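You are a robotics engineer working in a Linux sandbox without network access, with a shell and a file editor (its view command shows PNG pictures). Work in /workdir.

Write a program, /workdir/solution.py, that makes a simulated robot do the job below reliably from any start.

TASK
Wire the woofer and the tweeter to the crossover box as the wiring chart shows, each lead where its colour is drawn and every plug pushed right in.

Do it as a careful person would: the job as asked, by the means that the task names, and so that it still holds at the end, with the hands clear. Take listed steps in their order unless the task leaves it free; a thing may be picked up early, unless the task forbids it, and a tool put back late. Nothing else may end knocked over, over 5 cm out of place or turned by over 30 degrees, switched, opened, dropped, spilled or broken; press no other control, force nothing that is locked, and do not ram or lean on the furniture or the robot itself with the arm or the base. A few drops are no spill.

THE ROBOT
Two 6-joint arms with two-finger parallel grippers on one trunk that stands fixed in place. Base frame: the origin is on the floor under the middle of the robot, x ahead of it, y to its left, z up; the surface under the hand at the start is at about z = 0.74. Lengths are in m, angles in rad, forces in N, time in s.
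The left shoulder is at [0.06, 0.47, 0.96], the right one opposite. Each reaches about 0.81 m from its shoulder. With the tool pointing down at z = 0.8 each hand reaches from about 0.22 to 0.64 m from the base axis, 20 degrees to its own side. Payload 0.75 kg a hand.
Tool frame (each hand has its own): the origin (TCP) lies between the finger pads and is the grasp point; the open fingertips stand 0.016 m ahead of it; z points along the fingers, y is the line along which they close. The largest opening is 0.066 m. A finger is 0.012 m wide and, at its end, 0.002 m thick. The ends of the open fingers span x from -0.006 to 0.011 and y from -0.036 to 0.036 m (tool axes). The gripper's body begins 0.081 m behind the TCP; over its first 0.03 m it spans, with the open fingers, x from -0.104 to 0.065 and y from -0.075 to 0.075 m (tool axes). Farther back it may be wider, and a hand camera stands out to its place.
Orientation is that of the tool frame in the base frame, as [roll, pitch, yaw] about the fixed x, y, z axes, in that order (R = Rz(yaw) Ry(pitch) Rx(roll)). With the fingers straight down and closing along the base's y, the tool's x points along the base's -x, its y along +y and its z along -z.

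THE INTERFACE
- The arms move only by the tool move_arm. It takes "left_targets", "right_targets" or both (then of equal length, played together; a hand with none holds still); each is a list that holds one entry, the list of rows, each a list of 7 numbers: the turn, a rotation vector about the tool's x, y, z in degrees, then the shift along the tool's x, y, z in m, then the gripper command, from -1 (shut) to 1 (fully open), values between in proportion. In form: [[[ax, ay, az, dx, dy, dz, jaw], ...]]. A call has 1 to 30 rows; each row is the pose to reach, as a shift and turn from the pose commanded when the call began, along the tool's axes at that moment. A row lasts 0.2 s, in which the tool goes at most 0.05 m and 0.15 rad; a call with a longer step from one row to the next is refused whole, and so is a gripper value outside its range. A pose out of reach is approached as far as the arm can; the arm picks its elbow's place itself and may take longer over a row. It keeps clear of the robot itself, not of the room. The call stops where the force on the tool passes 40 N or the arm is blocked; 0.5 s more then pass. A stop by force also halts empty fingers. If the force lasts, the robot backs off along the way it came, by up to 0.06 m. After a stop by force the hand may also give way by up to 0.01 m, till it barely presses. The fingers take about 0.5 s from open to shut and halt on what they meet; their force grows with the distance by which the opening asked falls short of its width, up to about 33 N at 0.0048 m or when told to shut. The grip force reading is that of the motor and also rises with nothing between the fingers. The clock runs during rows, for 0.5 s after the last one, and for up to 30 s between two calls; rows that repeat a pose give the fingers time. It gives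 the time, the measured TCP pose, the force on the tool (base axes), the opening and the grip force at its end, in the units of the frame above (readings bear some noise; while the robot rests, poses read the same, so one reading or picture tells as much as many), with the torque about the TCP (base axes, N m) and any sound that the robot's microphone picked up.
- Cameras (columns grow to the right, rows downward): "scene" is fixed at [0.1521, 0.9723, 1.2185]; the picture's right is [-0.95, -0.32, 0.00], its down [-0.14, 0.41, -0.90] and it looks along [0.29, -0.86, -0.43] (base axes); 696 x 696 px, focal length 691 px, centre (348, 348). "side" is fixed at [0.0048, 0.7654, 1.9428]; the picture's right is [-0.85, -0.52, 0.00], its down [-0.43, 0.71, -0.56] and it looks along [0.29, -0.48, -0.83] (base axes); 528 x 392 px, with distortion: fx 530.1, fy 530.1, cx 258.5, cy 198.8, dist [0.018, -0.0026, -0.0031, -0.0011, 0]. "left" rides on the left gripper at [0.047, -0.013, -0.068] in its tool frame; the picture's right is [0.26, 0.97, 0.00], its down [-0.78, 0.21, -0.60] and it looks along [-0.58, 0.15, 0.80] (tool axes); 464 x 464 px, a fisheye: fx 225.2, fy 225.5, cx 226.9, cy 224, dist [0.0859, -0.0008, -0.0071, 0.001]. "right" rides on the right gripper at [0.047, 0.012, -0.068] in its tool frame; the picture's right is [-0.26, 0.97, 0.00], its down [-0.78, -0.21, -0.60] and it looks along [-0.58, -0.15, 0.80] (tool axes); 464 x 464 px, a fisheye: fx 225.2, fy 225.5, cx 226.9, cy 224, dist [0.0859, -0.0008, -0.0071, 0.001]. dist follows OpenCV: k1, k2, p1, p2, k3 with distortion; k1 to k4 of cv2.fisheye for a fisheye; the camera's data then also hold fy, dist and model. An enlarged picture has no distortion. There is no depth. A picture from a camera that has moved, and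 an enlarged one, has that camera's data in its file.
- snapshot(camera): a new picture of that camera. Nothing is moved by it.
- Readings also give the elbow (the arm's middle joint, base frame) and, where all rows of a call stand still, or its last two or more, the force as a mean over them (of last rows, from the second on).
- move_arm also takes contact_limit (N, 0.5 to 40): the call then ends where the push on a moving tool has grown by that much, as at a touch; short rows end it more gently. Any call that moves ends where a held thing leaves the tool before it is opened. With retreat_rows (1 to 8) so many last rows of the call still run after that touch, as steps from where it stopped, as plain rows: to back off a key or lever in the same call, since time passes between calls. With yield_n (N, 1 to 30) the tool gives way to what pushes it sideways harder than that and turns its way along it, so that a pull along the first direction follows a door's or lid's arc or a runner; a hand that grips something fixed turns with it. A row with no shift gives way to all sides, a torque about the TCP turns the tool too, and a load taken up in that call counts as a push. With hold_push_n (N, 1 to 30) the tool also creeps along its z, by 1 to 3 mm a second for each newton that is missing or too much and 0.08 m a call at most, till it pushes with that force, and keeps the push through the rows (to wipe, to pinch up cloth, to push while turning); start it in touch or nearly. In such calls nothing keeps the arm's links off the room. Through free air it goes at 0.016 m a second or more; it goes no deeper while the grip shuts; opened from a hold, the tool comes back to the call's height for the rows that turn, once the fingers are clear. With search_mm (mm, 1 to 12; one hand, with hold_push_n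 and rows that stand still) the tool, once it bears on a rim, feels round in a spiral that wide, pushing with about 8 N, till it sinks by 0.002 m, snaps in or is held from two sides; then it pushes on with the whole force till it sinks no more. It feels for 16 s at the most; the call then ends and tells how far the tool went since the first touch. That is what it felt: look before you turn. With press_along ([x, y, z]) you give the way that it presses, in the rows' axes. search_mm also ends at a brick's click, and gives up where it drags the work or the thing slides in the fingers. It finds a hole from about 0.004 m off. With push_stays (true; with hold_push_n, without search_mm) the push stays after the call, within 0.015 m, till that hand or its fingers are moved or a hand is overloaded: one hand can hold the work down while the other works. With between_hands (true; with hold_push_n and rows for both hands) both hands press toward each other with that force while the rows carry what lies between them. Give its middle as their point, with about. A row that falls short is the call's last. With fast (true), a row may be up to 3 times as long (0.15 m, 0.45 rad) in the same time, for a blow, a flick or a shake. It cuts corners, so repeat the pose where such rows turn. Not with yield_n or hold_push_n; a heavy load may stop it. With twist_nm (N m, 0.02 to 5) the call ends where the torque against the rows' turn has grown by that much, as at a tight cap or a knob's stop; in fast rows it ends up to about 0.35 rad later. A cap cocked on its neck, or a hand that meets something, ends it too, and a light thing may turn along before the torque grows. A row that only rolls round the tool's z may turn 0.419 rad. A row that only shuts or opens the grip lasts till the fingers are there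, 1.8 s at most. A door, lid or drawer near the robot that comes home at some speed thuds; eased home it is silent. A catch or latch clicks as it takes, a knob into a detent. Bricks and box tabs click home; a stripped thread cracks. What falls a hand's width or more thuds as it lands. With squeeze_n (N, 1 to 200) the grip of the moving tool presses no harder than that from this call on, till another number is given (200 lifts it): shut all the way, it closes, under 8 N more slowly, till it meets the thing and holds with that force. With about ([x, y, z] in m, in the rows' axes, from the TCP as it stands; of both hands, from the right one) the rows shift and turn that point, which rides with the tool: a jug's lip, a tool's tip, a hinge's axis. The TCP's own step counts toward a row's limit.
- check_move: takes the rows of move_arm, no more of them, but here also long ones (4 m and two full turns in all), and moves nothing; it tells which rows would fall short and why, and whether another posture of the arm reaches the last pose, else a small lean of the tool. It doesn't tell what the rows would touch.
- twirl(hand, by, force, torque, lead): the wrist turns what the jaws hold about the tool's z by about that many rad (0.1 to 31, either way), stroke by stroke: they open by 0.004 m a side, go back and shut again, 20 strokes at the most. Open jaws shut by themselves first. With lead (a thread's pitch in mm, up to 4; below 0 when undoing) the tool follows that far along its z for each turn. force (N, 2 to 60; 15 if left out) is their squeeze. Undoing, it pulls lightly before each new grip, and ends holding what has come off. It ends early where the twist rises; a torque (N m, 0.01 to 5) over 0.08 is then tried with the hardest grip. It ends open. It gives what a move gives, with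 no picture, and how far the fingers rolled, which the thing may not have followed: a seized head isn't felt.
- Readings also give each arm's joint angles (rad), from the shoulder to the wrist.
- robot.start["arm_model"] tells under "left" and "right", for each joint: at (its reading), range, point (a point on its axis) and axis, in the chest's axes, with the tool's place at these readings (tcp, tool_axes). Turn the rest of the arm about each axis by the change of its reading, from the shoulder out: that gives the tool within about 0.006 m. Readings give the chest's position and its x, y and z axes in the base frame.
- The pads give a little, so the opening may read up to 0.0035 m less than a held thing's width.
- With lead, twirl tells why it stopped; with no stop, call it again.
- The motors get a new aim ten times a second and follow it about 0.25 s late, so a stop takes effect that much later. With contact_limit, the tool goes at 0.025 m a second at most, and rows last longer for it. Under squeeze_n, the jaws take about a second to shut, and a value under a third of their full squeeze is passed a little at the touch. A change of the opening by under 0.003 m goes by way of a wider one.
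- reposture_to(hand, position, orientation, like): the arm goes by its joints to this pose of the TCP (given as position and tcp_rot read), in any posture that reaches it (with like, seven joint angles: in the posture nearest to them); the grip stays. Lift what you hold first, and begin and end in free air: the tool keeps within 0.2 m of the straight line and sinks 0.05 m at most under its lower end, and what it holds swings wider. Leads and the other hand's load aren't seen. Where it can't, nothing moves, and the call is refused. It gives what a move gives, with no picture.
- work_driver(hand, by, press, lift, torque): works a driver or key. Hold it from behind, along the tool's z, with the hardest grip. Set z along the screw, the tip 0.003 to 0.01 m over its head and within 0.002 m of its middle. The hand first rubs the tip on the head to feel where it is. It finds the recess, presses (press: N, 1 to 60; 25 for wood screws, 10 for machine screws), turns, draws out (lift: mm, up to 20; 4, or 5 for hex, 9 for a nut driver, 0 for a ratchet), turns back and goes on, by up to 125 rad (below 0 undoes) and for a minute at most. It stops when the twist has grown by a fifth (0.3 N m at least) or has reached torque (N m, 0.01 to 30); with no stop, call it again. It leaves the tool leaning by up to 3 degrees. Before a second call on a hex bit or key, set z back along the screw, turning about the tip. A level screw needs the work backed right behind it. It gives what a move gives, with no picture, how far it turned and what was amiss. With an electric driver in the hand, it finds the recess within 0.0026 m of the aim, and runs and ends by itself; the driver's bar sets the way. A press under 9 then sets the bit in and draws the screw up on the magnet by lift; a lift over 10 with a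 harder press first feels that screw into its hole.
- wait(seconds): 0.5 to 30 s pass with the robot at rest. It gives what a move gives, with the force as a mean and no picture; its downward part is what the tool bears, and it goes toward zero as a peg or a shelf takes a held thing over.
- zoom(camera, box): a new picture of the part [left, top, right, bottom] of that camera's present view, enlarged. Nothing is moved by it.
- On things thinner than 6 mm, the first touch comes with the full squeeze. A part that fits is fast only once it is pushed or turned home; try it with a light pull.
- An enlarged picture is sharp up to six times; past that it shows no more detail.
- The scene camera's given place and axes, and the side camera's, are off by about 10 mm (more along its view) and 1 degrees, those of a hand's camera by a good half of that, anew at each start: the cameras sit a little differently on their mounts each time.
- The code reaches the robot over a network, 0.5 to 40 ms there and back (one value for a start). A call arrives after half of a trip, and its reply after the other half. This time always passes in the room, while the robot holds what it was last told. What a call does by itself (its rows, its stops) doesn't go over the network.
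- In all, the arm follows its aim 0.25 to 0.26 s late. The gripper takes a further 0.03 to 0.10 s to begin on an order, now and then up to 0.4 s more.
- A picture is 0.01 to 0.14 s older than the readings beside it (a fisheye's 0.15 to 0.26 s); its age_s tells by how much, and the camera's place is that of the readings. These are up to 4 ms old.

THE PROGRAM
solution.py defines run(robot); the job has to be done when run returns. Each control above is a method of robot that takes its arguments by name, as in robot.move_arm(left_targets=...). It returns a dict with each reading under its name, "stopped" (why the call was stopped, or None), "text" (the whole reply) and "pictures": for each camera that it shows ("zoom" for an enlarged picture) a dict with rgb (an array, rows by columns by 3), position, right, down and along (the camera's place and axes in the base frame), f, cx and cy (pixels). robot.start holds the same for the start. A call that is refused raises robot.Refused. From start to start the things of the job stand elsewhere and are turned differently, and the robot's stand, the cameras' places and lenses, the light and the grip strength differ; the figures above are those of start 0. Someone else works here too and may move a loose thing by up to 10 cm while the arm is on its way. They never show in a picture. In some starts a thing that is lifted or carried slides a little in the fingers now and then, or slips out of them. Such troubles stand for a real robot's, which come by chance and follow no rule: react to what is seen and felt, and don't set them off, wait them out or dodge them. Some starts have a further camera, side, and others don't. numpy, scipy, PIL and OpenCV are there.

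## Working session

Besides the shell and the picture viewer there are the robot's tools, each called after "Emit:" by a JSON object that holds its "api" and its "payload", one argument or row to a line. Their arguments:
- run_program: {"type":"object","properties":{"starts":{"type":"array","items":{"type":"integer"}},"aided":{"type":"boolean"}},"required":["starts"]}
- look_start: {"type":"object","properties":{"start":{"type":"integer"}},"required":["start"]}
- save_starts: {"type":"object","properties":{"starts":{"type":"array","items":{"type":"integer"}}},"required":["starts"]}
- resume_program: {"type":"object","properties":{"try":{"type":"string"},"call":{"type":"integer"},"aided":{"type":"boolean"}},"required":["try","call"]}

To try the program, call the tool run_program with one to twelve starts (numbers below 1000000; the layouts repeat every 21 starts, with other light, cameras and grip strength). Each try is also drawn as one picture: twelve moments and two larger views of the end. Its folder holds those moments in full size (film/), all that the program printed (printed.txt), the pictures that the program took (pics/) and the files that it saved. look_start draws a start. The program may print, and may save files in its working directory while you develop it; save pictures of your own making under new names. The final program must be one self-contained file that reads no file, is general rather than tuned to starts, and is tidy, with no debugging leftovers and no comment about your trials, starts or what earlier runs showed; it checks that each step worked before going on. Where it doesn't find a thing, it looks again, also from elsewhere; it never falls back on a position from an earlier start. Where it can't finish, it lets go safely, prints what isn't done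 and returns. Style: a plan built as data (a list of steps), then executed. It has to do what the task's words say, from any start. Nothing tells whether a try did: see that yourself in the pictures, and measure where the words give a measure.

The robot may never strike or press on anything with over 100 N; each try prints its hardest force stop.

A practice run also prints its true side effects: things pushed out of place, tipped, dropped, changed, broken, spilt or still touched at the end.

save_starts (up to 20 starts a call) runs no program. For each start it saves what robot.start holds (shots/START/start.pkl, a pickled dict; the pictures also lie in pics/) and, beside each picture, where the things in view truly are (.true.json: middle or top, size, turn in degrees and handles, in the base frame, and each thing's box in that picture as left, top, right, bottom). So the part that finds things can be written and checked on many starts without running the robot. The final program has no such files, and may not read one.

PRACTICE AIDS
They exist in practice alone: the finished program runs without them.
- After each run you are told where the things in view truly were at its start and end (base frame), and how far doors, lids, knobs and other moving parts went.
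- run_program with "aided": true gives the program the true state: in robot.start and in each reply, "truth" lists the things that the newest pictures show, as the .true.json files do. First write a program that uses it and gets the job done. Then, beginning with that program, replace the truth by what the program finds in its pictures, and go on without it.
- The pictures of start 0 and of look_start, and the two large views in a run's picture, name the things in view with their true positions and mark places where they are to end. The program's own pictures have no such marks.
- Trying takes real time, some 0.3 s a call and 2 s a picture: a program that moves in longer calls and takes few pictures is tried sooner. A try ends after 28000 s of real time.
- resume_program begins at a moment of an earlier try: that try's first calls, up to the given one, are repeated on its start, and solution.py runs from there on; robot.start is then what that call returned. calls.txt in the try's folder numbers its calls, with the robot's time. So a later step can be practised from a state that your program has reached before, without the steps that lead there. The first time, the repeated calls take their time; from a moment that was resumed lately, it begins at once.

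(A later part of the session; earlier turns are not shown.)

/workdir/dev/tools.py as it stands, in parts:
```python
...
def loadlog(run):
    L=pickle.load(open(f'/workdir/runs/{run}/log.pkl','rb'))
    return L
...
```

Emit:
{"api": "run_program", "payload": {
  "starts": [1002,1003,1005,1007,1009,1010,1012,1014,1016,1018,1020,1021],
  "aided": false
}}

```text
start 1002: the program ran to its end; ended at 895 s after 597 calls; force stops 0; side effects: none; picture: runs/029_start1002/film.png
truly, at the start (base frame, m): red test lead middle [0.314, 0.176, 0.743]; red plug middle [0.406, 0.244, 0.746], turned -74.0 degrees; red plug middle [0.429, 0.168, 0.746], turned -74.0 degrees; black test lead middle [0.292, -0.039, 0.744]; black plug middle [0.38, 0.038, 0.746], turned -68.0 degrees; black plug middle [0.405, -0.039, 0.746], turned -70.0 degrees; yellow test lead middle [0.328, -0.123, 0.743]; yellow plug middle [0.442, -0.11, 0.746], turned -104.0 degrees; yellow plug middle [0.423, -0.188, 0.746], turned -104.0 degrees; blue test lead middle [0.332, -0.408, 0.743]; blue plug middle [0.427, -0.344, 0.746], turned -76.0 degrees; blue plug middle [0.446, -0.421, 0.746], turned -76.0 degrees; crossover box middle [0.588, -0.054, 0.782], turned -87.0 degrees; woofer test box middle [0.58, 0.182, 0.784], turned -90.0 degrees; tweeter test box middle [0.582, -0.321, 0.784], turned -95.0 degrees
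truly, at the end (base frame, m): red test lead middle [0.377, 0.104, 0.762]; red plug middle [0.479, 0.187, 0.78], turned -82.0 degrees; red plug middle [0.483, 0.041, 0.78], turned -87.0 degrees; black test lead middle [0.387, 0.078, 0.767]; black plug middle [0.487, 0.135, 0.78], turned -82.0 degrees; black plug middle [0.486, -0.011, 0.78], turned -87.0 degrees; yellow test lead middle [0.407, -0.21, 0.762]; yellow plug middle [0.49, -0.087, 0.78], turned -87.0 degrees; yellow plug middle [0.491, -0.333, 0.78], turned -97.0 degrees; blue test lead middle [0.392, -0.209, 0.76]; blue plug middle [0.493, -0.139, 0.78], turned -87.0 degrees; blue plug middle [0.498, -0.282, 0.78], turned -97.0 degrees; new diaphragm middle [0.385, 0.555, 0.748], turned -98.0 degrees; thumb nut middle [0.36, -0.635, 0.747], turned -90.0 degrees; grey coil middle [0.44, -0.625, 0.749], turned -65.0 degrees; reject tray middle [0.525, 0.535, 0.752], turned -90.0 degrees
the black plug in woofer -: the black plug does not show between the fingers as it should
the black plug in LOW -: a lead pulls at the black plug
the black plug in LOW -: the black plug is not where it lay
the blue plug in tweeter +: a lead pulls at the blue plug
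All eight plugs are right in.

start 1003: the program ran to its end; ended at 568 s after 407 calls; force stops 0; side effects: none; picture: runs/029_start1003/film.png
truly, at the start (base frame, m): red test lead middle [0.309, 0.138, 0.743]; red plug middle [0.391, 0.218, 0.746], turned -66.0 degrees; red plug middle [0.423, 0.145, 0.746], turned -66.0 degrees; black test lead middle [0.314, -0.042, 0.743]; black plug middle [0.381, 0.051, 0.746], turned -56.0 degrees; black plug middle [0.426, -0.015, 0.746], turned -56.0 degrees; yellow test lead middle [0.349, -0.208, 0.743]; yellow plug middle [0.452, -0.155, 0.746], turned -83.0 degrees; yellow plug middle [0.461, -0.234, 0.746], turned -83.0 degrees; blue test lead middle [0.324, -0.404, 0.743]; blue plug middle [0.418, -0.338, 0.746], turned -75.0 degrees; blue plug middle [0.438, -0.415, 0.746], turned -75.0 degrees; tweeter test box middle [0.584, -0.315, 0.784], turned -89.0 degrees; woofer test box middle [0.576, 0.177, 0.784], turned -92.0 degrees; crossover box middle [0.585, -0.069, 0.782], turned -94.0 degrees
truly, at the end (base frame, m): red test lead middle [0.4, 0.116, 0.758]; red plug middle [0.491, 0.205, 0.78], turned -91.0 degrees; red plug middle [0.506, 0.027, 0.78], turned -94.0 degrees; black test lead middle [0.396, 0.066, 0.76]; black plug middle [0.489, 0.153, 0.78], turned -92.0 degrees; black plug middle [0.502, -0.025, 0.78], turned -94.0 degrees; yellow test lead middle [0.412, -0.22, 0.758]; yellow plug middle [0.497, -0.101, 0.78], turned -94.0 degrees; yellow plug middle [0.499, -0.343, 0.78], turned -89.0 degrees; blue test lead middle [0.392, -0.221, 0.759]; blue plug middle [0.493, -0.152, 0.78], turned -94.0 degrees; blue plug middle [0.497, -0.291, 0.78], turned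 -88.0 degrees; new diaphragm middle [0.385, 0.555, 0.748], turned -98.0 degrees; thumb nut middle [0.36, -0.635, 0.747], turned -90.0 degrees; grey coil middle [0.44, -0.625, 0.749], turned -65.0 degrees; reject tray middle [0.525, 0.535, 0.752], turned -90.0 degrees
All eight plugs are right in.

start 1005: the program ran to its end; ended at 545 s after 399 calls; force stops 0; side effects: none; picture: runs/029_start1005/film.png
truly, at the start (base frame, m): red test lead middle [0.272, 0.303, 0.743]; red plug middle [0.352, 0.385, 0.746], turned -65.0 degrees; red plug middle [0.386, 0.313, 0.746], turned -65.0 degrees; black test lead middle [0.314, 0.108, 0.744]; black plug middle [0.403, 0.182, 0.746], turned -70.0 degrees; black plug middle [0.427, 0.104, 0.746], turned -71.0 degrees; yellow test lead middle [0.361, 0.042, 0.743]; yellow plug middle [0.474, 0.02, 0.746], turned -121.0 degrees; yellow plug middle [0.432, -0.048, 0.746], turned -121.0 degrees; blue test lead middle [0.35, -0.216, 0.743]; blue plug middle [0.463, -0.197, 0.746], turned -101.0 degrees; blue plug middle [0.448, -0.275, 0.746], turned -101.0 degrees; woofer test box middle [0.581, 0.32, 0.784], turned -85.0 degrees; crossover box middle [0.6, 0.085, 0.782], turned -90.0 degrees; tweeter test box middle [0.593, -0.159, 0.784], turned -89.0 degrees
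truly, at the end (base frame, m): red test lead middle [0.402, 0.249, 0.762]; red plug middle [0.493, 0.338, 0.78], turned -85.0 degrees; red plug middle [0.514, 0.175, 0.78], turned -90.0 degrees; black test lead middle [0.404, 0.2, 0.759]; black plug middle [0.497, 0.286, 0.78], turned -85.0 degrees; black plug middle [0.514, 0.123, 0.78], turned -90.0 degrees; yellow test lead middle [0.42, -0.069, 0.763]; yellow plug middle [0.514, 0.047, 0.78], turned -90.0 degrees; yellow plug middle [0.508, -0.186, 0.78], turned -89.0 degrees; blue test lead middle [0.407, -0.067, 0.762]; blue plug middle [0.514, -0.005, 0.78], turned -90.0 degrees; blue plug middle [0.508, -0.134, 0.78], turned -89.0 degrees; thumb nut middle [0.36, -0.485, 0.747], turned -90.0 degrees; grey coil middle [0.44, -0.475, 0.749], turned -65.0 degrees; thumb nut middle [0.39, -0.56, 0.747], turned -90.0 degrees; thumb nut middle [0.46, -0.56, 0.747], turned -90.0 degrees
All eight plugs are right in.

start 1007: the program ran to its end; ended at 544 s after 401 calls; force stops 0; side effects: none; picture: runs/029_start1007/film.png
truly, at the start (base frame, m): red test lead middle [0.282, 0.198, 0.743]; red plug middle [0.37, 0.272, 0.746], turned -70.0 degrees; red plug middle [0.397, 0.197, 0.746], turned -70.0 degrees; black test lead middle [0.255, 0.024, 0.744]; black plug middle [0.355, 0.081, 0.746], turned -77.0 degrees; black plug middle [0.368, 0.004, 0.746], turned -84.0 degrees; yellow test lead middle [0.251, -0.078, 0.743]; yellow plug middle [0.364, -0.074, 0.746], turned -111.0 degrees; yellow plug middle [0.34, -0.154, 0.746], turned -110.0 degrees; blue test lead middle [0.28, -0.221, 0.743]; blue plug middle [0.392, -0.195, 0.746], turned -97.0 degrees; blue plug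 middle [0.381, -0.275, 0.746], turned -97.0 degrees; tweeter test box middle [0.528, -0.281, 0.784], turned -94.0 degrees; crossover box middle [0.537, -0.022, 0.782], turned -88.0 degrees; woofer test box middle [0.541, 0.237, 0.784], turned -88.0 degrees
truly, at the end (base frame, m): red test lead middle [0.355, 0.163, 0.758]; red plug middle [0.455, 0.261, 0.78], turned -88.0 degrees; red plug middle [0.448, 0.065, 0.78], turned -88.0 degrees; black test lead middle [0.356, 0.113, 0.759]; black plug middle [0.456, 0.209, 0.78], turned -88.0 degrees; black plug middle [0.45, 0.013, 0.78], turned -88.0 degrees; yellow test lead middle [0.353, -0.177, 0.769]; yellow plug middle [0.453, -0.063, 0.78], turned -87.0 degrees; yellow plug middle [0.44, -0.301, 0.78], turned -94.0 degrees; blue test lead middle [0.347, -0.177, 0.761]; blue plug middle [0.455, -0.115, 0.78], turned -88.0 degrees; blue plug middle [0.444, -0.25, 0.78], turned -94.0 degrees; thumb nut middle [0.31, -0.585, 0.747], turned -90.0 degrees; grey coil middle [0.39, -0.575, 0.749], turned -65.0 degrees; new diaphragm middle [0.335, 0.605, 0.748], turned -98.0 degrees; cream coil middle [0.485, -0.555, 0.753], turned -105.0 degrees
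All eight plugs are right in.

start 1009: the program ran to its end; ended at 553 s after 393 calls; force stops 0; side effects: none; picture: runs/029_start1009/film.png
truly, at the start (base frame, m): red test lead middle [0.306, 0.187, 0.743]; red plug middle [0.399, 0.24, 0.746], turned -81.0 degrees; red plug middle [0.427, 0.166, 0.746], turned -85.0 degrees; black test lead middle [0.311, 0.172, 0.744]; black plug middle [0.423, 0.202, 0.746], turned -98.0 degrees; black plug middle [0.413, 0.121, 0.746], turned -95.0 degrees; yellow test lead middle [0.301, -0.121, 0.743]; yellow plug middle [0.391, -0.049, 0.746], turned -72.0 degrees; yellow plug middle [0.416, -0.125, 0.746], turned -72.0 degrees; blue test lead middle [0.283, -0.309, 0.743]; blue plug middle [0.364, -0.227, 0.746], turned -65.0 degrees; blue plug middle [0.397, -0.3, 0.746], turned -65.0 degrees; tweeter test box middle [0.532, -0.274, 0.784], turned -94.0 degrees; woofer test box middle [0.548, 0.227, 0.784], turned -92.0 degrees; crossover box middle [0.546, -0.009, 0.782], turned -89.0 degrees
truly, at the end (base frame, m): red test lead middle [0.379, 0.127, 0.782]; red plug middle [0.463, 0.255, 0.78], turned -91.0 degrees; red plug middle [0.458, 0.079, 0.78], turned -89.0 degrees; black test lead middle [0.361, 0.114, 0.791]; black plug middle [0.462, 0.204, 0.78], turned -91.0 degrees; black plug middle [0.46, 0.027, 0.78], turned -89.0 degrees; yellow test lead middle [0.364, -0.166, 0.761]; yellow plug middle [0.461, -0.049, 0.78], turned -89.0 degrees; yellow plug middle [0.444, -0.293, 0.78], turned -94.0 degrees; blue test lead middle [0.353, -0.164, 0.758]; blue plug middle [0.462, -0.101, 0.78], turned -89.0 degrees; blue plug middle [0.448, -0.242, 0.78], turned -94.0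 degrees; thumb nut middle [0.31, -0.585, 0.747], turned -90.0 degrees; grey coil middle [0.39, -0.575, 0.749], turned -65.0 degrees; new diaphragm middle [0.335, 0.605, 0.748], turned -98.0 degrees; cream coil middle [0.485, -0.555, 0.753], turned -105.0 degrees
All eight plugs are right in.

start 1010: the program ran to its end; ended at 1267 s after 770 calls; force stops 0; side effects: none; picture: runs/029_start1010/film.png
truly, at the start (base frame, m): red test lead middle [0.401, 0.451, 0.743]; red plug middle [0.506, 0.498, 0.746], turned -87.0 degrees; red plug middle [0.511, 0.418, 0.746], turned -87.0 degrees; black test lead middle [0.336, 0.23, 0.743]; black plug middle [0.451, 0.234, 0.746], turned -109.0 degrees; black plug middle [0.425, 0.158, 0.746], turned -109.0 degrees; yellow test lead middle [0.355, 0.094, 0.743]; yellow plug middle [0.47, 0.098, 0.746], turned -109.0 degrees; yellow plug middle [0.444, 0.022, 0.746], turned -109.0 degrees; blue test lead middle [0.379, -0.035, 0.743]; blue plug middle [0.49, -0.061, 0.746], turned -124.0 degrees; blue plug middle [0.446, -0.128, 0.746], turned -124.0 degrees; woofer test box middle [0.637, 0.381, 0.784], turned -93.0 degrees; crossover box middle [0.65, 0.135, 0.782], turned -90.0 degrees
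truly, at the end (base frame, m): red test lead middle [0.46, 0.316, 0.761]; red plug middle [0.552, 0.411, 0.78], turned -93.0 degrees; red plug middle [0.564, 0.225, 0.78], turned -90.0 degrees; black test lead middle [0.459, 0.267, 0.759]; black plug middle [0.55, 0.359, 0.78], turned -93.0 degrees; black plug middle [0.564, 0.173, 0.78], turned -90.0 degrees; yellow test lead middle [0.526, -0.013, 0.774]; yellow plug middle [0.564, 0.097, 0.78], turned 90.0 degrees; yellow plug middle [0.556, -0.141, 0.78], turned -94.0 degrees; blue test lead middle [0.493, 0.007, 0.775]; blue plug middle [0.564, 0.045, 0.78], turned -90.0 degrees; blue plug middle [0.56, -0.089, 0.78], turned -94.0 degrees; thumb nut middle [0.41, -0.435, 0.747], turned -90.0 degrees; thumb nut middle [0.44, -0.51, 0.747], turned -90.0 degrees; grey coil middle [0.49, -0.425, 0.749], turned -65.0 degrees; thumb nut middle [0.51, -0.51, 0.747], turned -90.0 degrees
the blue plug in tweeter +: the blue plug does not show between the fingers as it should
the yellow plug in HIGH +: the right arm fell short
the yellow plug in HIGH +: no hand can take the yellow plug as it lies
the yellow plug in HIGH +: the fingers have missed the yellow plug
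the yellow plug in HIGH +: no hand can take the yellow plug as it lies
the yellow plug in HIGH +: no hand can take the yellow plug as it lies
the yellow plug in HIGH +: the fingers have missed the yellow plug
the yellow plug in HIGH +: the fingers do not get round the yellow plug
All eight plugs are right in.

start 1012: the program ran to its end; ended at 539 s after 396 calls; force stops 0; side effects: none; picture: runs/029_start1012/film.png
truly, at the start (base frame, m): red test lead middle [0.316, 0.208, 0.743]; red plug middle [0.402, 0.284, 0.746], turned -69.0 degrees; red plug middle [0.431, 0.209, 0.746], turned -69.0 degrees; black test lead middle [0.29, 0.049, 0.743]; black plug middle [0.391, 0.104, 0.746], turned -82.0 degrees; black plug middle [0.403, 0.025, 0.746], turned -82.0 degrees; yellow test lead middle [0.329, -0.106, 0.743]; yellow plug middle [0.408, -0.023, 0.746], turned -64.0 degrees; yellow plug middle [0.443, -0.095, 0.746], turned -64.0 degrees; blue test lead middle [0.294, -0.243, 0.743]; blue plug middle [0.401, -0.204, 0.746], turned -90.0 degrees; blue plug middle [0.401, -0.284, 0.746], turned -90.0 degrees; tweeter test box middle [0.585, -0.221, 0.784], turned -84.0 degrees; crossover box middle [0.583, 0.024, 0.782], turned -88.0 degrees; grey coil middle [0.44, -0.525, 0.749], turned -65.0 degrees; thumb nut middle [0.36, -0.535, 0.747], turned -90.0 degrees
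truly, at the end (base frame, m): red test lead middle [0.394, 0.202, 0.759]; red plug middle [0.491, 0.297, 0.78], turned -89.0 degrees; red plug middle [0.494, 0.111, 0.78], turned -88.0 degrees; black test lead middle [0.395, 0.15, 0.76]; black plug middle [0.491, 0.245, 0.78], turned -89.0 degrees; black plug middle [0.496, 0.059, 0.78], turned -88.0 degrees; yellow test lead middle [0.41, -0.139, 0.764]; yellow plug middle [0.499, -0.017, 0.78], turned -88.0 degrees; yellow plug middle [0.502, -0.255, 0.78], turned -84.0 degrees; blue test lead middle [0.396, -0.139, 0.759]; blue plug middle [0.501, -0.069, 0.78], turned -88.0 degrees; blue plug middle [0.497, -0.204, 0.78], turned -84.0 degrees; thumb nut middle [0.36, -0.535, 0.747], turned -90.0 degrees; grey coil middle [0.44, -0.525, 0.749], turned -65.0 degrees; thumb nut middle [0.39, -0.61, 0.747], turned -90.0 degrees; new diaphragm middle [0.385, 0.655, 0.748], turned -98.0 degrees
All eight plugs are right in.

start 1014: the program ran to its end; ended at 617 s after 426 calls; force stops 0; side effects: none; picture: runs/029_start1014/film.png
truly, at the start (base frame, m): red test lead middle [0.354, 0.295, 0.745]; red plug middle [0.432, 0.381, 0.746], turned -65.0 degrees; red plug middle [0.467, 0.309, 0.746], turned -61.0 degrees; black test lead middle [0.362, 0.241, 0.743]; black plug middle [0.477, 0.236, 0.746], turned -112.0 degrees; black plug middle [0.446, 0.163, 0.746], turned -113.0 degrees; yellow test lead middle [0.366, 0.015, 0.743]; yellow plug middle [0.475, 0.05, 0.746], turned -93.0 degrees; yellow plug middle [0.472, -0.03, 0.746], turned -93.0 degrees; blue test lead middle [0.366, -0.144, 0.743]; blue plug middle [0.468, -0.09, 0.746], turned -82.0 degrees; blue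 plug middle [0.479, -0.169, 0.746], turned -82.0 degrees; woofer test box middle [0.63, 0.39, 0.784], turned -91.0 degrees; tweeter test box middle [0.644, -0.13, 0.784], turned -95.0 degrees; crossover box middle [0.65, 0.135, 0.782], turned -90.0 degrees; new diaphragm middle [0.435, 0.755, 0.748], turned -98.0 degrees
truly, at the end (base frame, m): red test lead middle [0.457, 0.318, 0.758]; red plug middle [0.544, 0.416, 0.78], turned -90.0 degrees; red plug middle [0.564, 0.225, 0.78], turned -90.0 degrees; black test lead middle [0.456, 0.266, 0.759]; black plug middle [0.544, 0.364, 0.78], turned -90.0 degrees; black plug middle [0.564, 0.173, 0.78], turned -90.0 degrees; yellow test lead middle [0.471, -0.023, 0.762]; yellow plug middle [0.564, 0.097, 0.78], turned -90.0 degrees; yellow plug middle [0.556, -0.149, 0.78], turned -95.0 degrees; blue test lead middle [0.46, -0.041, 0.764]; blue plug middle [0.564, 0.045, 0.78], turned -90.0 degrees; blue plug middle [0.56, -0.097, 0.78], turned -95.0 degrees; thumb nut middle [0.41, -0.435, 0.747], turned -90.0 degrees; thumb nut middle [0.44, -0.51, 0.747], turned -90.0 degrees; grey coil middle [0.49, -0.425, 0.749], turned -65.0 degrees; thumb nut middle [0.51, -0.51, 0.747], turned -90.0 degrees
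All eight plugs are right in.

start 1016: the program ran to its end; ended at 544 s after 408 calls; force stops 0; side effects: none; picture: runs/029_start1016/film.png
truly, at the start (base frame, m): red test lead middle [0.257, 0.428, 0.742]; red plug middle [0.37, 0.407, 0.746], turned -121.0 degrees; red plug middle [0.328, 0.338, 0.746], turned -121.0 degrees; black test lead middle [0.279, 0.213, 0.743]; black plug middle [0.393, 0.232, 0.746], turned -101.0 degrees; black plug middle [0.378, 0.153, 0.746], turned -101.0 degrees; yellow test lead middle [0.315, 0.014, 0.743]; yellow plug middle [0.42, 0.06, 0.746], turned -87.0 degrees; yellow plug middle [0.425, -0.02, 0.746], turned -87.0 degrees; blue test lead middle [0.254, -0.055, 0.743]; blue plug middle [0.367, -0.081, 0.746], turned -121.0 degrees; blue plug middle [0.322, -0.147, 0.746], turned -125.0 degrees; tweeter test box middle [0.585, -0.105, 0.784], turned -88.0 degrees; crossover box middle [0.582, 0.134, 0.782], turned -94.0 degrees; woofer test box middle [0.575, 0.39, 0.784], turned -89.0 degrees
truly, at the end (base frame, m): red test lead middle [0.397, 0.323, 0.759]; red plug middle [0.489, 0.415, 0.78], turned -89.0 degrees; red plug middle [0.503, 0.23, 0.78], turned -94.0 degrees; black test lead middle [0.402, 0.276, 0.775]; black plug middle [0.489, 0.363, 0.78], turned -89.0 degrees; black plug middle [0.499, 0.178, 0.78], turned 86.0 degrees; yellow test lead middle [0.409, -0.016, 0.758]; yellow plug middle [0.493, 0.102, 0.78], turned -94.0 degrees; yellow plug middle [0.501, -0.134, 0.78], turned -88.0 degrees; blue test lead middle [0.391, -0.016, 0.759]; blue plug middle [0.489, 0.05, 0.78], turned -94.0 degrees; blue plug middle [0.498, -0.082, 0.78], turned -88.0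 degrees; thumb nut middle [0.36, -0.435, 0.747], turned -90.0 degrees; thumb nut middle [0.39, -0.51, 0.747], turned -90.0 degrees; grey coil middle [0.44, -0.425, 0.749], turned -65.0 degrees; thumb nut middle [0.46, -0.51, 0.747], turned -90.0 degrees
All eight plugs are right in.

start 1018: the program ran to its end; ended at 560 s after 397 calls; force stops 0; side effects: none; picture: runs/029_start1018/film.png
truly, at the start (base frame, m): red test lead middle [0.24, 0.198, 0.741]; red plug middle [0.35, 0.233, 0.746], turned -93.0 degrees; red plug middle [0.346, 0.153, 0.746], turned -93.0 degrees; black test lead middle [0.303, 0.105, 0.743]; black plug middle [0.424, 0.113, 0.746], turned -116.0 degrees; black plug middle [0.389, 0.041, 0.746], turned -116.0 degrees; yellow test lead middle [0.313, -0.079, 0.743]; yellow plug middle [0.422, -0.042, 0.746], turned -91.0 degrees; yellow plug middle [0.42, -0.122, 0.746], turned -91.0 degrees; blue test lead middle [0.36, -0.209, 0.743]; blue plug middle [0.469, -0.171, 0.746], turned -91.0 degrees; blue plug middle [0.467, -0.251, 0.746], turned -91.0 degrees; woofer test box middle [0.572, 0.217, 0.784], turned -89.0 degrees; crossover box middle [0.592, -0.027, 0.782], turned -90.0 degrees
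truly, at the end (base frame, m): red test lead middle [0.398, 0.147, 0.759]; red plug middle [0.486, 0.242, 0.78], turned -89.0 degrees; red plug middle [0.507, 0.063, 0.78], turned -90.0 degrees; black test lead middle [0.399, 0.086, 0.76]; black plug middle [0.486, 0.19, 0.78], turned -89.0 degrees; black plug middle [0.507, 0.011, 0.78], turned -90.0 degrees; yellow test lead middle [0.413, -0.186, 0.775]; yellow plug middle [0.507, -0.065, 0.78], turned -90.0 degrees; yellow plug middle [0.504, -0.312, 0.78], turned -92.0 degrees; blue test lead middle [0.403, -0.188, 0.759]; blue plug middle [0.507, -0.117, 0.78], turned -90.0 degrees; blue plug middle [0.505, -0.261, 0.78], turned -91.0 degrees; thumb nut middle [0.36, -0.585, 0.747], turned -90.0 degrees; grey coil middle [0.44, -0.575, 0.749], turned -65.0 degrees; new diaphragm middle [0.385, 0.605, 0.748], turned -98.0 degrees; thumb nut middle [0.39, -0.66, 0.747], turned -90.0 degrees
All eight plugs are right in.

start 1020: the program ran to its end; ended at 619 s after 455 calls; force stops 0; side effects: none; picture: runs/029_start1020/film.png
truly, at the start (base frame, m): red test lead middle [0.257, 0.286, 0.743]; red plug middle [0.371, 0.278, 0.746], turned -114.0 degrees; red plug middle [0.338, 0.205, 0.746], turned -114.0 degrees; black test lead middle [0.246, 0.054, 0.744]; black plug middle [0.343, 0.114, 0.746], turned -78.0 degrees; black plug middle [0.359, 0.037, 0.746], turned -79.0 degrees; yellow test lead middle [0.256, -0.032, 0.744]; yellow plug middle [0.367, -0.051, 0.746], turned -117.0 degrees; yellow plug middle [0.332, -0.12, 0.746], turned -121.0 degrees; blue test lead middle [0.287, -0.18, 0.743]; blue plug middle [0.401, -0.194, 0.746], turned -117.0 degrees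; blue plug middle [0.364, -0.265, 0.746], turned -117.0 degrees; woofer test box middle [0.523, 0.225, 0.784], turned -93.0 degrees; crossover box middle [0.534, -0.027, 0.782], turned -93.0 degrees; tweeter test box middle [0.547, -0.264, 0.784], turned -90.0 degrees
truly, at the end (base frame, m): red test lead middle [0.348, 0.16, 0.76]; red plug middle [0.438, 0.255, 0.78], turned -92.0 degrees; red plug middle [0.453, 0.064, 0.78], turned -92.0 degrees; black test lead middle [0.381, 0.063, 0.772]; black plug middle [0.436, 0.203, 0.78], turned -91.0 degrees; black plug middle [0.452, 0.012, 0.78], turned -91.0 degrees; yellow test lead middle [0.376, -0.148, 0.78]; yellow plug middle [0.449, -0.064, 0.78], turned -92.0 degrees; yellow plug middle [0.461, -0.289, 0.78], turned -91.0 degrees; blue test lead middle [0.352, -0.186, 0.763]; blue plug middle [0.448, -0.115, 0.78], turned -92.0 degrees; blue plug middle [0.461, -0.238, 0.78], turned -90.0 degrees; thumb nut middle [0.31, -0.585, 0.747], turned -90.0 degrees; grey coil middle [0.39, -0.575, 0.749], turned -65.0 degrees; new diaphragm middle [0.335, 0.605, 0.748], turned -98.0 degrees; cream coil middle [0.485, -0.555, 0.753], turned -105.0 degrees
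the blue plug in HIGH -: the fingers do not get round the blue plug
All eight plugs are right in.

start 1021: the program ran to its end; ended at 867 s after 638 calls; force stops 0; side effects: none; picture: runs/029_start1021/film.png
truly, at the start (base frame, m): red test lead middle [0.283, 0.229, 0.743]; red plug middle [0.377, 0.295, 0.746], turned -75.0 degrees; red plug middle [0.397, 0.218, 0.746], turned -75.0 degrees; black test lead middle [0.324, 0.026, 0.744]; black plug middle [0.397, 0.115, 0.746], turned -58.0 degrees; black plug middle [0.431, 0.056, 0.746], turned -55.0 degrees; yellow test lead middle [0.341, -0.081, 0.744]; yellow plug middle [0.435, -0.023, 0.746], turned -82.0 degrees; yellow plug middle [0.458, -0.098, 0.746], turned -78.0 degrees; blue test lead middle [0.255, -0.135, 0.742]; blue plug middle [0.357, -0.08, 0.746], turned -78.0 degrees; blue plug middle [0.367, -0.158, 0.746], turned -82.0 degrees; crossover box middle [0.588, 0.024, 0.782], turned -87.0 degrees; tweeter test box middle [0.575, -0.218, 0.784], turned -90.0 degrees; woofer test box middle [0.59, 0.289, 0.784], turned -83.0 degrees
truly, at the end (base frame, m): red test lead middle [0.405, 0.199, 0.759]; red plug middle [0.501, 0.303, 0.78], turned -82.0 degrees; red plug middle [0.499, 0.109, 0.78], turned -87.0 degrees; black test lead middle [0.409, 0.15, 0.762]; black plug middle [0.508, 0.252, 0.78], turned -82.0 degrees; black plug middle [0.502, 0.057, 0.78], turned -87.0 degrees; yellow test lead middle [0.405, -0.131, 0.761]; yellow plug middle [0.506, -0.019, 0.78], turned -86.0 degrees; yellow plug middle [0.489, -0.245, 0.78], turned -90.0 degrees; blue test lead middle [0.395, -0.13, 0.76]; blue plug middle [0.509, -0.071, 0.78], turned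 -87.0 degrees; blue plug middle [0.489, -0.193, 0.78], turned -90.0 degrees; thumb nut middle [0.36, -0.535, 0.747], turned -90.0 degrees; grey coil middle [0.44, -0.525, 0.749], turned -65.0 degrees; thumb nut middle [0.39, -0.61, 0.747], turned -90.0 degrees; thumb nut middle [0.46, -0.61, 0.747], turned -90.0 degrees
the black plug in LOW -: the black plug is not right in the socket LOW -
the black plug in LOW -: the black plug is not right in the socket LOW -
the black plug in LOW -: the black plug is not right in the socket LOW -
the black plug in LOW -: the black plug is not right in the socket LOW -
the yellow plug in HIGH +: the yellow plug is not where it lay
the yellow plug in HIGH +: the fingers do not get round the yellow plug
All eight plugs are right in.
```

```bash
cd /workdir/dev; python3 tl.py 029_start1002 | cut -c1-170 | grep -v "gap\|a look" | head -70
```

```text
0 t=0 the hand cameras
4 t=8 the boxes
33 t=54 the chart
36 t=63 the leads
50 t=114 the red plug in LOW +
    53 hold left cost 0.23 lean -10 pitch 21 skew 0 op 25 at [426. 165.] 16
    74-88 run->[-1.8 -0.5  0.1] push n=11 end [17.8  0.2 -0. ] F [-13.   1.   1.] minFx -13 owed 8.0
93 t=172 the black plug in woofer -
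    95 hold left cost 0.09 lean -0 pitch 16 skew 0 op 25 at [377.  35.] 22
    99 follow  black 0.68 [-1.1 -0.2  1.1 -5.9  0.6 -0.1]
    109 hold  black 0.33 [-6.9  0.1  1.6 -0.3 -4.6 -1.2]
    109 TROUBLE the black plug in woofer -: the black plug does not show between the fingers as it should
    110 lay [343.  29. 782.] -> [441. 119.]
121 t=213 the black plug in woofer -
    123 hold left cost 0.00 lean 0 pitch 3 skew 0 op 25 at [441. 119.] -8
    132 lay [396. 126. 789.] -> [397. 126.]
    140 hold left cost 0.09 lean -0 pitch 16 skew 0 op 25 at [397. 128.] -10
    160-174 run->[-1.8 -0.7  0.2] push n=11 end [17.4  0.1  0.2] F [-15.   1.   0.] minFx -15 owed 8.3
179 t=288 the red plug in woofer +
    181 hold left cost 0.09 lean -0 pitch 16 skew 0 op 25 at [336. 159.] 59
    202-216 run->[-2.4 -0.   0.3] push n=11 end [18.1  0.3 -0.2] F [-16.   2.   3.] minFx -16 owed 7.0
221 t=346 the black plug in LOW -
    233 hold left cost 0.55 lean -20 pitch 26 skew 0 op 25 at [372. 101.] -89
    238 follow  black 0.70 [ 2.   1.9 -1.2  3.4 -0.1  0.2]
    241 follow  black 0.53 [ 3.  -0.   0.9  0.7 -2.4 -0.8]
    245 tug 7.8 [11.5 -1.8 -7.4]
    250 TROUBLE the black plug in LOW -: a lead pulls at the black plug
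252 t=427 the black plug in LOW -
    254 hold left cost 0.55 lean -20 pitch 26 skew 0 op 25 at [360.  86.] -140
    258 follow  black 0.33 [ 5.  -0.1  2.2 -0.   7.1 32.1]
    258 TROUBLE the black plug in LOW -: the black plug is not where it lay
260 t=450 the black plug in LOW -
    262 hold left cost 0.00 lean 0 pitch 3 skew 0 op 25 at [354.  88.] -92
    269 follow  black 0.64 [-2.4  4.   1.1 -2.9 -2.3  1.8]
    275 follow  black 0.67 [-3.5 -1.   1.4 -0.8 -1.1 -1.1]
    279 lay [315.  98. 785.] -> [425.  98.]
    290 hold left cost 0.56 lean -20 pitch 21 skew 0 op 25 at [434.  95.] -30
    308 pair 1  0.08 [-7.8  6.3  0.1 -0.   0.  -0. ]
    313-327 run->[-1.3  0.2  0.4] push n=11 end [17.8 -0.3  0.1] F [-13.   2.   1.] minFx -13 owed 8.5
332 t=558 the yellow plug in HIGH +
    335 hold right cost 0.09 lean 0 pitch 16 skew 0 op 25 at [ 439. -110.] -14
    354-368 run->[-2.5 -0.1  0.3] push n=11 end [18.3  0.   0. ] F [-13.  -3.   2.] minFx -13 owed 6.7
373 t=610 the blue plug in HIGH -
    375 hold right cost 0.34 lean 0 pitch 16 skew -12 op 25 at [ 422. -346.] 14
    398-412 run->[-1.9  0.   0.6] push n=11 end [19.1 -0.3  0.2] F [-13.  -3.   0.] minFx -13 owed 6.6
417 t=662 the yellow plug in tweeter -
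    419 hold right cost 0.09 lean 0 pitch 16 skew 0 op 25 at [ 420. -186.] -18
    441-455 run->[-1.4 -0.   0.6] push n=11 end [18.3  0.  -0.4] F [-16.  -0.   3.] minFx -16 owed 7.8
460 t=710 the blue plug in tweeter +
    470 hold right cost 0.09 lean 0 pitch 16 skew 0 op 25 at [ 396. -303.] -43
    482 tug 6.2 [  6.2  -1.3 -11.6]
    483 tug 7.1 [  3.8  -2.  -10.8]
    488 TROUBLE the blue plug in tweeter +: a lead pulls at the blue plug
490 t=750 the blue plug in tweeter +
    492 hold right cost 0.09 lean 0 pitch 16 skew 0 op 25 at [ 398. -304.] -48
    513-527 run->[-1.9 -0.2 -0.2] push n=11 end [18.7 -0.  -0.2] F [-13.  -2.   4.] minFx -13 owed 7.0
    541 pair 0  0.13 [ 7.4  2.5 -0.5 -0.1 -0.   0.7]
543 t=818 the red plug in LOW +
    548-559 run->[17.  -0.1 -0.5] push n=8 end [25.3  0.2 -0.9] F [-18.   4.   1.] minFx -18 owed 12.1
564 t=843 the black plug in woofer -
564 t=843 the red plug in woofer +
    569-580 run->[17.3 -0.6  0. ] push n=8 end [25.8  0.5 -0.3] F [-18.   1.   2.] minFx -18 owed 11.6
585 t=868 the black plug in LOW -
585 t=868 the yellow plug in HIGH +
585 t=868 the blue plug in HIGH -
585 t=868 the yellow plug in tweeter -
585 t=868 the blue plug in tweeter +
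595 t=891 the hands clear
t 895.1
```

```bash
cd /workdir/dev; python3 tl.py 029_start1010 230 | cut -c1-170 | grep -v "gap\|a look" | head -70
```

```text
    230-230 run-> push n=1 end [18.4 -0.1 -0.4] F [-21.   5.   3.] minFx -21 owed 9.3
235 t=353 the yellow plug in tweeter -
    238 hold right cost 0.64 lean 0 pitch 26 skew 24 op 25 at [442.  26.] -18
    262-276 run->[-2.4  0.9 -0. ] push n=11 end [17.3  0.9  0.1] F [-17.  -4.   3.] minFx -17 owed 7.7
281 t=414 the blue plug in HIGH -
    284 hold left cost 0.81 lean -10 pitch 37 skew -12 op 25 at [494. -60.] -29
    305-317 run->[-1.9 -1.2  0. ] push n=9 end [17.1  0.5 -0.4] F [-13.   3.   2.] minFx -13 owed 3.5
322 t=470 the blue plug in tweeter +
    325 hold right cost 0.30 lean 10 pitch 21 skew 0 op 25 at [ 450. -121.] -50
    345 hold  blue 0.29 [ -1.3  -0.4   3.3   0.8 -18.4  -0.8]
    345 TROUBLE the blue plug in tweeter +: the blue plug does not show between the fingers as it should
    347 lay [489. -82. 777.] -> [509. -52.]
    348 tug 3.2 [-0.6 -0.2 -5.5]
    349 tug 3.1 [-6.  -7.5 -1.7]
355 t=520 the blue plug in tweeter +
    357 hold right cost 0.35 lean 10 pitch 26 skew 0 op 25 at [528. -58.] 0
    375-389 run->[-1.7 -0.9 -0.1] push n=11 end [17.6  0.6 -0.4] F [-15.  -2.   2.] minFx -15 owed 8.2
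394 t=566 the yellow plug in HIGH +
    396 hold right cost 0.61 lean 0 pitch 3 skew 0 op 25 at [432.  -9.] 166
    407 lay [382. -10. 789.] -> [466. -40.]
    412 tug 3.3 [-7.  -8.1 -0.4]
    421 TROUBLE the yellow plug in HIGH +: the right arm fell short
423 t=619 the yellow plug in HIGH +
    431 hold right cost 0.08 lean 0 pitch 16 skew 0 op 25 at [442. -18.] 67
    440 lay [399. -27. 790.] -> [466. -27.]
    441 tug 3.8 [ 5.  -1.6 -4. ]
    453 hold right cost 0.07 lean 0 pitch 3 skew 0 op 25 at [450. -33.] 66
    463 lay [408. -36. 791.] -> [466. -36.]
    468 tug 4.2 [-7.4 -9.3  0. ]
    475 hold left cost 112.06 lean -10 pitch 16 skew -24 op 25 at [444. -36.] 82
    475 TROUBLE the yellow plug in HIGH +: no hand can take the yellow plug as it lies
477 t=729 the yellow plug in HIGH +
    480 hold right cost 0.01 lean 0 pitch 3 skew 0 op 25 at [444. -36.] 82
    489 lay [408. -40. 790.] -> [466. -40.]
    502 hold right cost 0.00 lean 0 pitch 3 skew 0 op 25 at [453. -25.] 42
    517 TROUBLE the yellow plug in HIGH +: the fingers have missed the yellow plug
520 t=808 the yellow plug in HIGH +
    522 hold right cost 0.08 lean 0 pitch 16 skew 0 op 25 at [446. -36.] 61
    531 lay [407. -38. 790.] -> [466. -38.]
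    544 hold right cost 0.02 lean 0 pitch 3 skew 0 op 25 at [447. -40.] 65
    554 lay [409. -43. 790.] -> [466. -43.]
    559 tug 3.9 [-8.1 -7.7 -1.3]
    566 hold left cost 136.18 lean -10 pitch 16 skew -24 op 25 at [457. -50.] 74
    566 TROUBLE the yellow plug in HIGH +: no hand can take the yellow plug as it lies
578 t=924 the black plug in woofer -
578 t=924 the red plug in LOW +
578 t=924 the red plug in woofer +
578 t=924 the black plug in LOW -
578 t=924 the yellow plug in tweeter -
578 t=924 the blue plug in HIGH -
578 t=924 the blue plug in tweeter +
578 t=924 the yellow plug in HIGH +
    581 hold right cost 0.01 lean 0 pitch 3 skew 0 op 25 at [459. -50.] 74
    592 lay [414. -55. 796.] -> [468. -55.]
    605 hold right cost 0.08 lean 0 pitch 16 skew 0 op 25 at [450. -49.] 66
    615 lay [408. -48. 791.] -> [468. -48.]
    631 hold left cost 128.48 lean -20 pitch 16 skew -24 op 25 at [438. -49.] 80
    631 TROUBLE the yellow plug in HIGH +: no hand can take the yellow plug as it lies
633 t=1041 the yellow plug in HIGH +
    636 hold right cost 0.00 lean 0 pitch 3 skew 0 op 25 at [439. -50.] 80
    646 TROUBLE the yellow plug in HIGH +: the fingers have missed the yellow plug
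649 t=1067 the yellow plug in HIGH +
    651 hold right cost 0.01 lean 0 pitch 3 skew 0 op 25 at [441. -56.] 87
    662 lay [410. -56. 793.] -> [468. -56.]
    667 tug 3.1 [-7.4 -7.6  0. ]
    675 hold right cost 0.00 lean 0 pitch 3 skew 0 op 25 at [440. -64.] 95
    689 TROUBLE the yellow plug in HIGH +: the fingers do not get round the yellow plug
691 t=1141 the yellow plug in HIGH +
    693 hold right cost 0.00 lean 0 pitch 3 skew 0 op 25 at [428. -67.] 110
    702 lay [381. -67. 795.] -> [468. -37.]
```

```bash
cd /workdir/dev; python3 show.py 029_start1002 95:111 4 400; cp /workdir/tmp/m.jpg /workdir/tmp/m1.jpg; python3 show.py 029_start1010 325:358 4 400; python3 - <<'E'
import sys; sys.path.insert(0,'/workdir/dev')
from tools import *
for run,a,b in (('029_start1002',101,112),('029_start1010',331,348)):
    L=loadlog(run)
    for e in L:
        if e['kind']=='send' and a<=e['call']<=b:
            r=e['reply'];s=e['side']
            print(run,e['call'],round(r['t'],1),r[s+'_position'],r[s+'_grip_width'],r[s+'_finger_force'],r[s+'_wrist_force'],r.get('heard'),r['stopped'])
E
```

```text
6 pictures
7 pictures
029_start1002 101 188.3 [0.3761, 0.0364, 0.7612] 0.0242 0.1 [-2.5, 5.7, 3.7] None None
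029_start1002 103 189.9 [0.377, 0.0376, 0.7605] 0.0255 1.2 [-1.3, -3.3, 6.2] None None
029_start1002 105 191.6 [0.3782, 0.0399, 0.7608] 0.025 0.2 [1.8, -7.7, 0.8] None None
029_start1002 107 193.3 [0.3802, 0.0418, 0.7607] 0.0115 21.1 [2.7, -7.5, 0.8] None None
029_start1002 108 195.9 [0.3409, 0.0314, 0.7971] 0.0114 20.7 [0.1, -0.1, -3.2] None None
029_start1002 110 198.0 [0.3409, 0.0305, 0.7985] 0.0114 20.8 [0.9, -1.8, -2.9] None None
029_start1002 111 200.0 [0.3403, 0.0309, 0.8257] 0.0114 21.3 [-0.5, 1.9, -2.3] None None
029_start1002 112 201.1 [0.3646, 0.0522, 0.8287] 0.0114 21.1 [4.2, -6.8, -1.6] None None
029_start1010 331 488.3 [0.444, -0.1297, 0.7593] 0.0247 0.0 [-0.2, 0.3, 1.4] None None
029_start1010 333 490.3 [0.4441, -0.1299, 0.7591] 0.0114 33.2 [-2.1, -0.2, 4.5] None None
029_start1010 334 492.9 [0.4144, -0.0952, 0.8003] 0.0114 33.0 [0.1, -1.7, -2.2] None None
029_start1010 336 494.3 [0.4152, -0.0942, 0.8321] 0.0114 32.9 [0.1, -0.8, -3.2] None None
029_start1010 337 495.4 [0.414, -0.0953, 0.867] 0.0114 33.3 [0.4, -0.9, -2.7] None None
029_start1010 338 496.5 [0.4338, -0.0947, 0.8674] 0.0114 32.6 [5.6, 7.6, -1.3] None None
029_start1010 339 497.7 [0.4574, -0.0962, 0.8642] 0.0114 32.7 [5.2, 6.7, -1.4] None None
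029_start1010 340 498.8 [0.4789, -0.0961, 0.8639] 0.0114 33.0 [6.1, 6.2, -0.4] None None
029_start1010 341 500.0 [0.5018, -0.0964, 0.8639] 0.0114 32.8 [6.6, 4.7, -1.3] None None
029_start1010 342 501.4 [0.5389, -0.0976, 0.8659] 0.0114 33.1 [-6.4, -4.7, -1.8] None None
029_start1010 344 503.9 [0.5189, -0.0959, 0.7903] 0.0114 33.3 [-5.1, -4.8, 1.0] None None
029_start1010 346 505.9 [0.5193, -0.0958, 0.7904] 0.0114 32.7 [-4.8, -3.7, 1.0] None None
029_start1010 347 507.1 [0.4852, -0.0961, 0.786] 0.0114 32.6 [4.6, 3.8, -2.7] None None
029_start1010 348 510.1 [0.4833, -0.0963, 0.8169] 0.0114 33.2 [-0.6, -0.2, -5.5] None None
```

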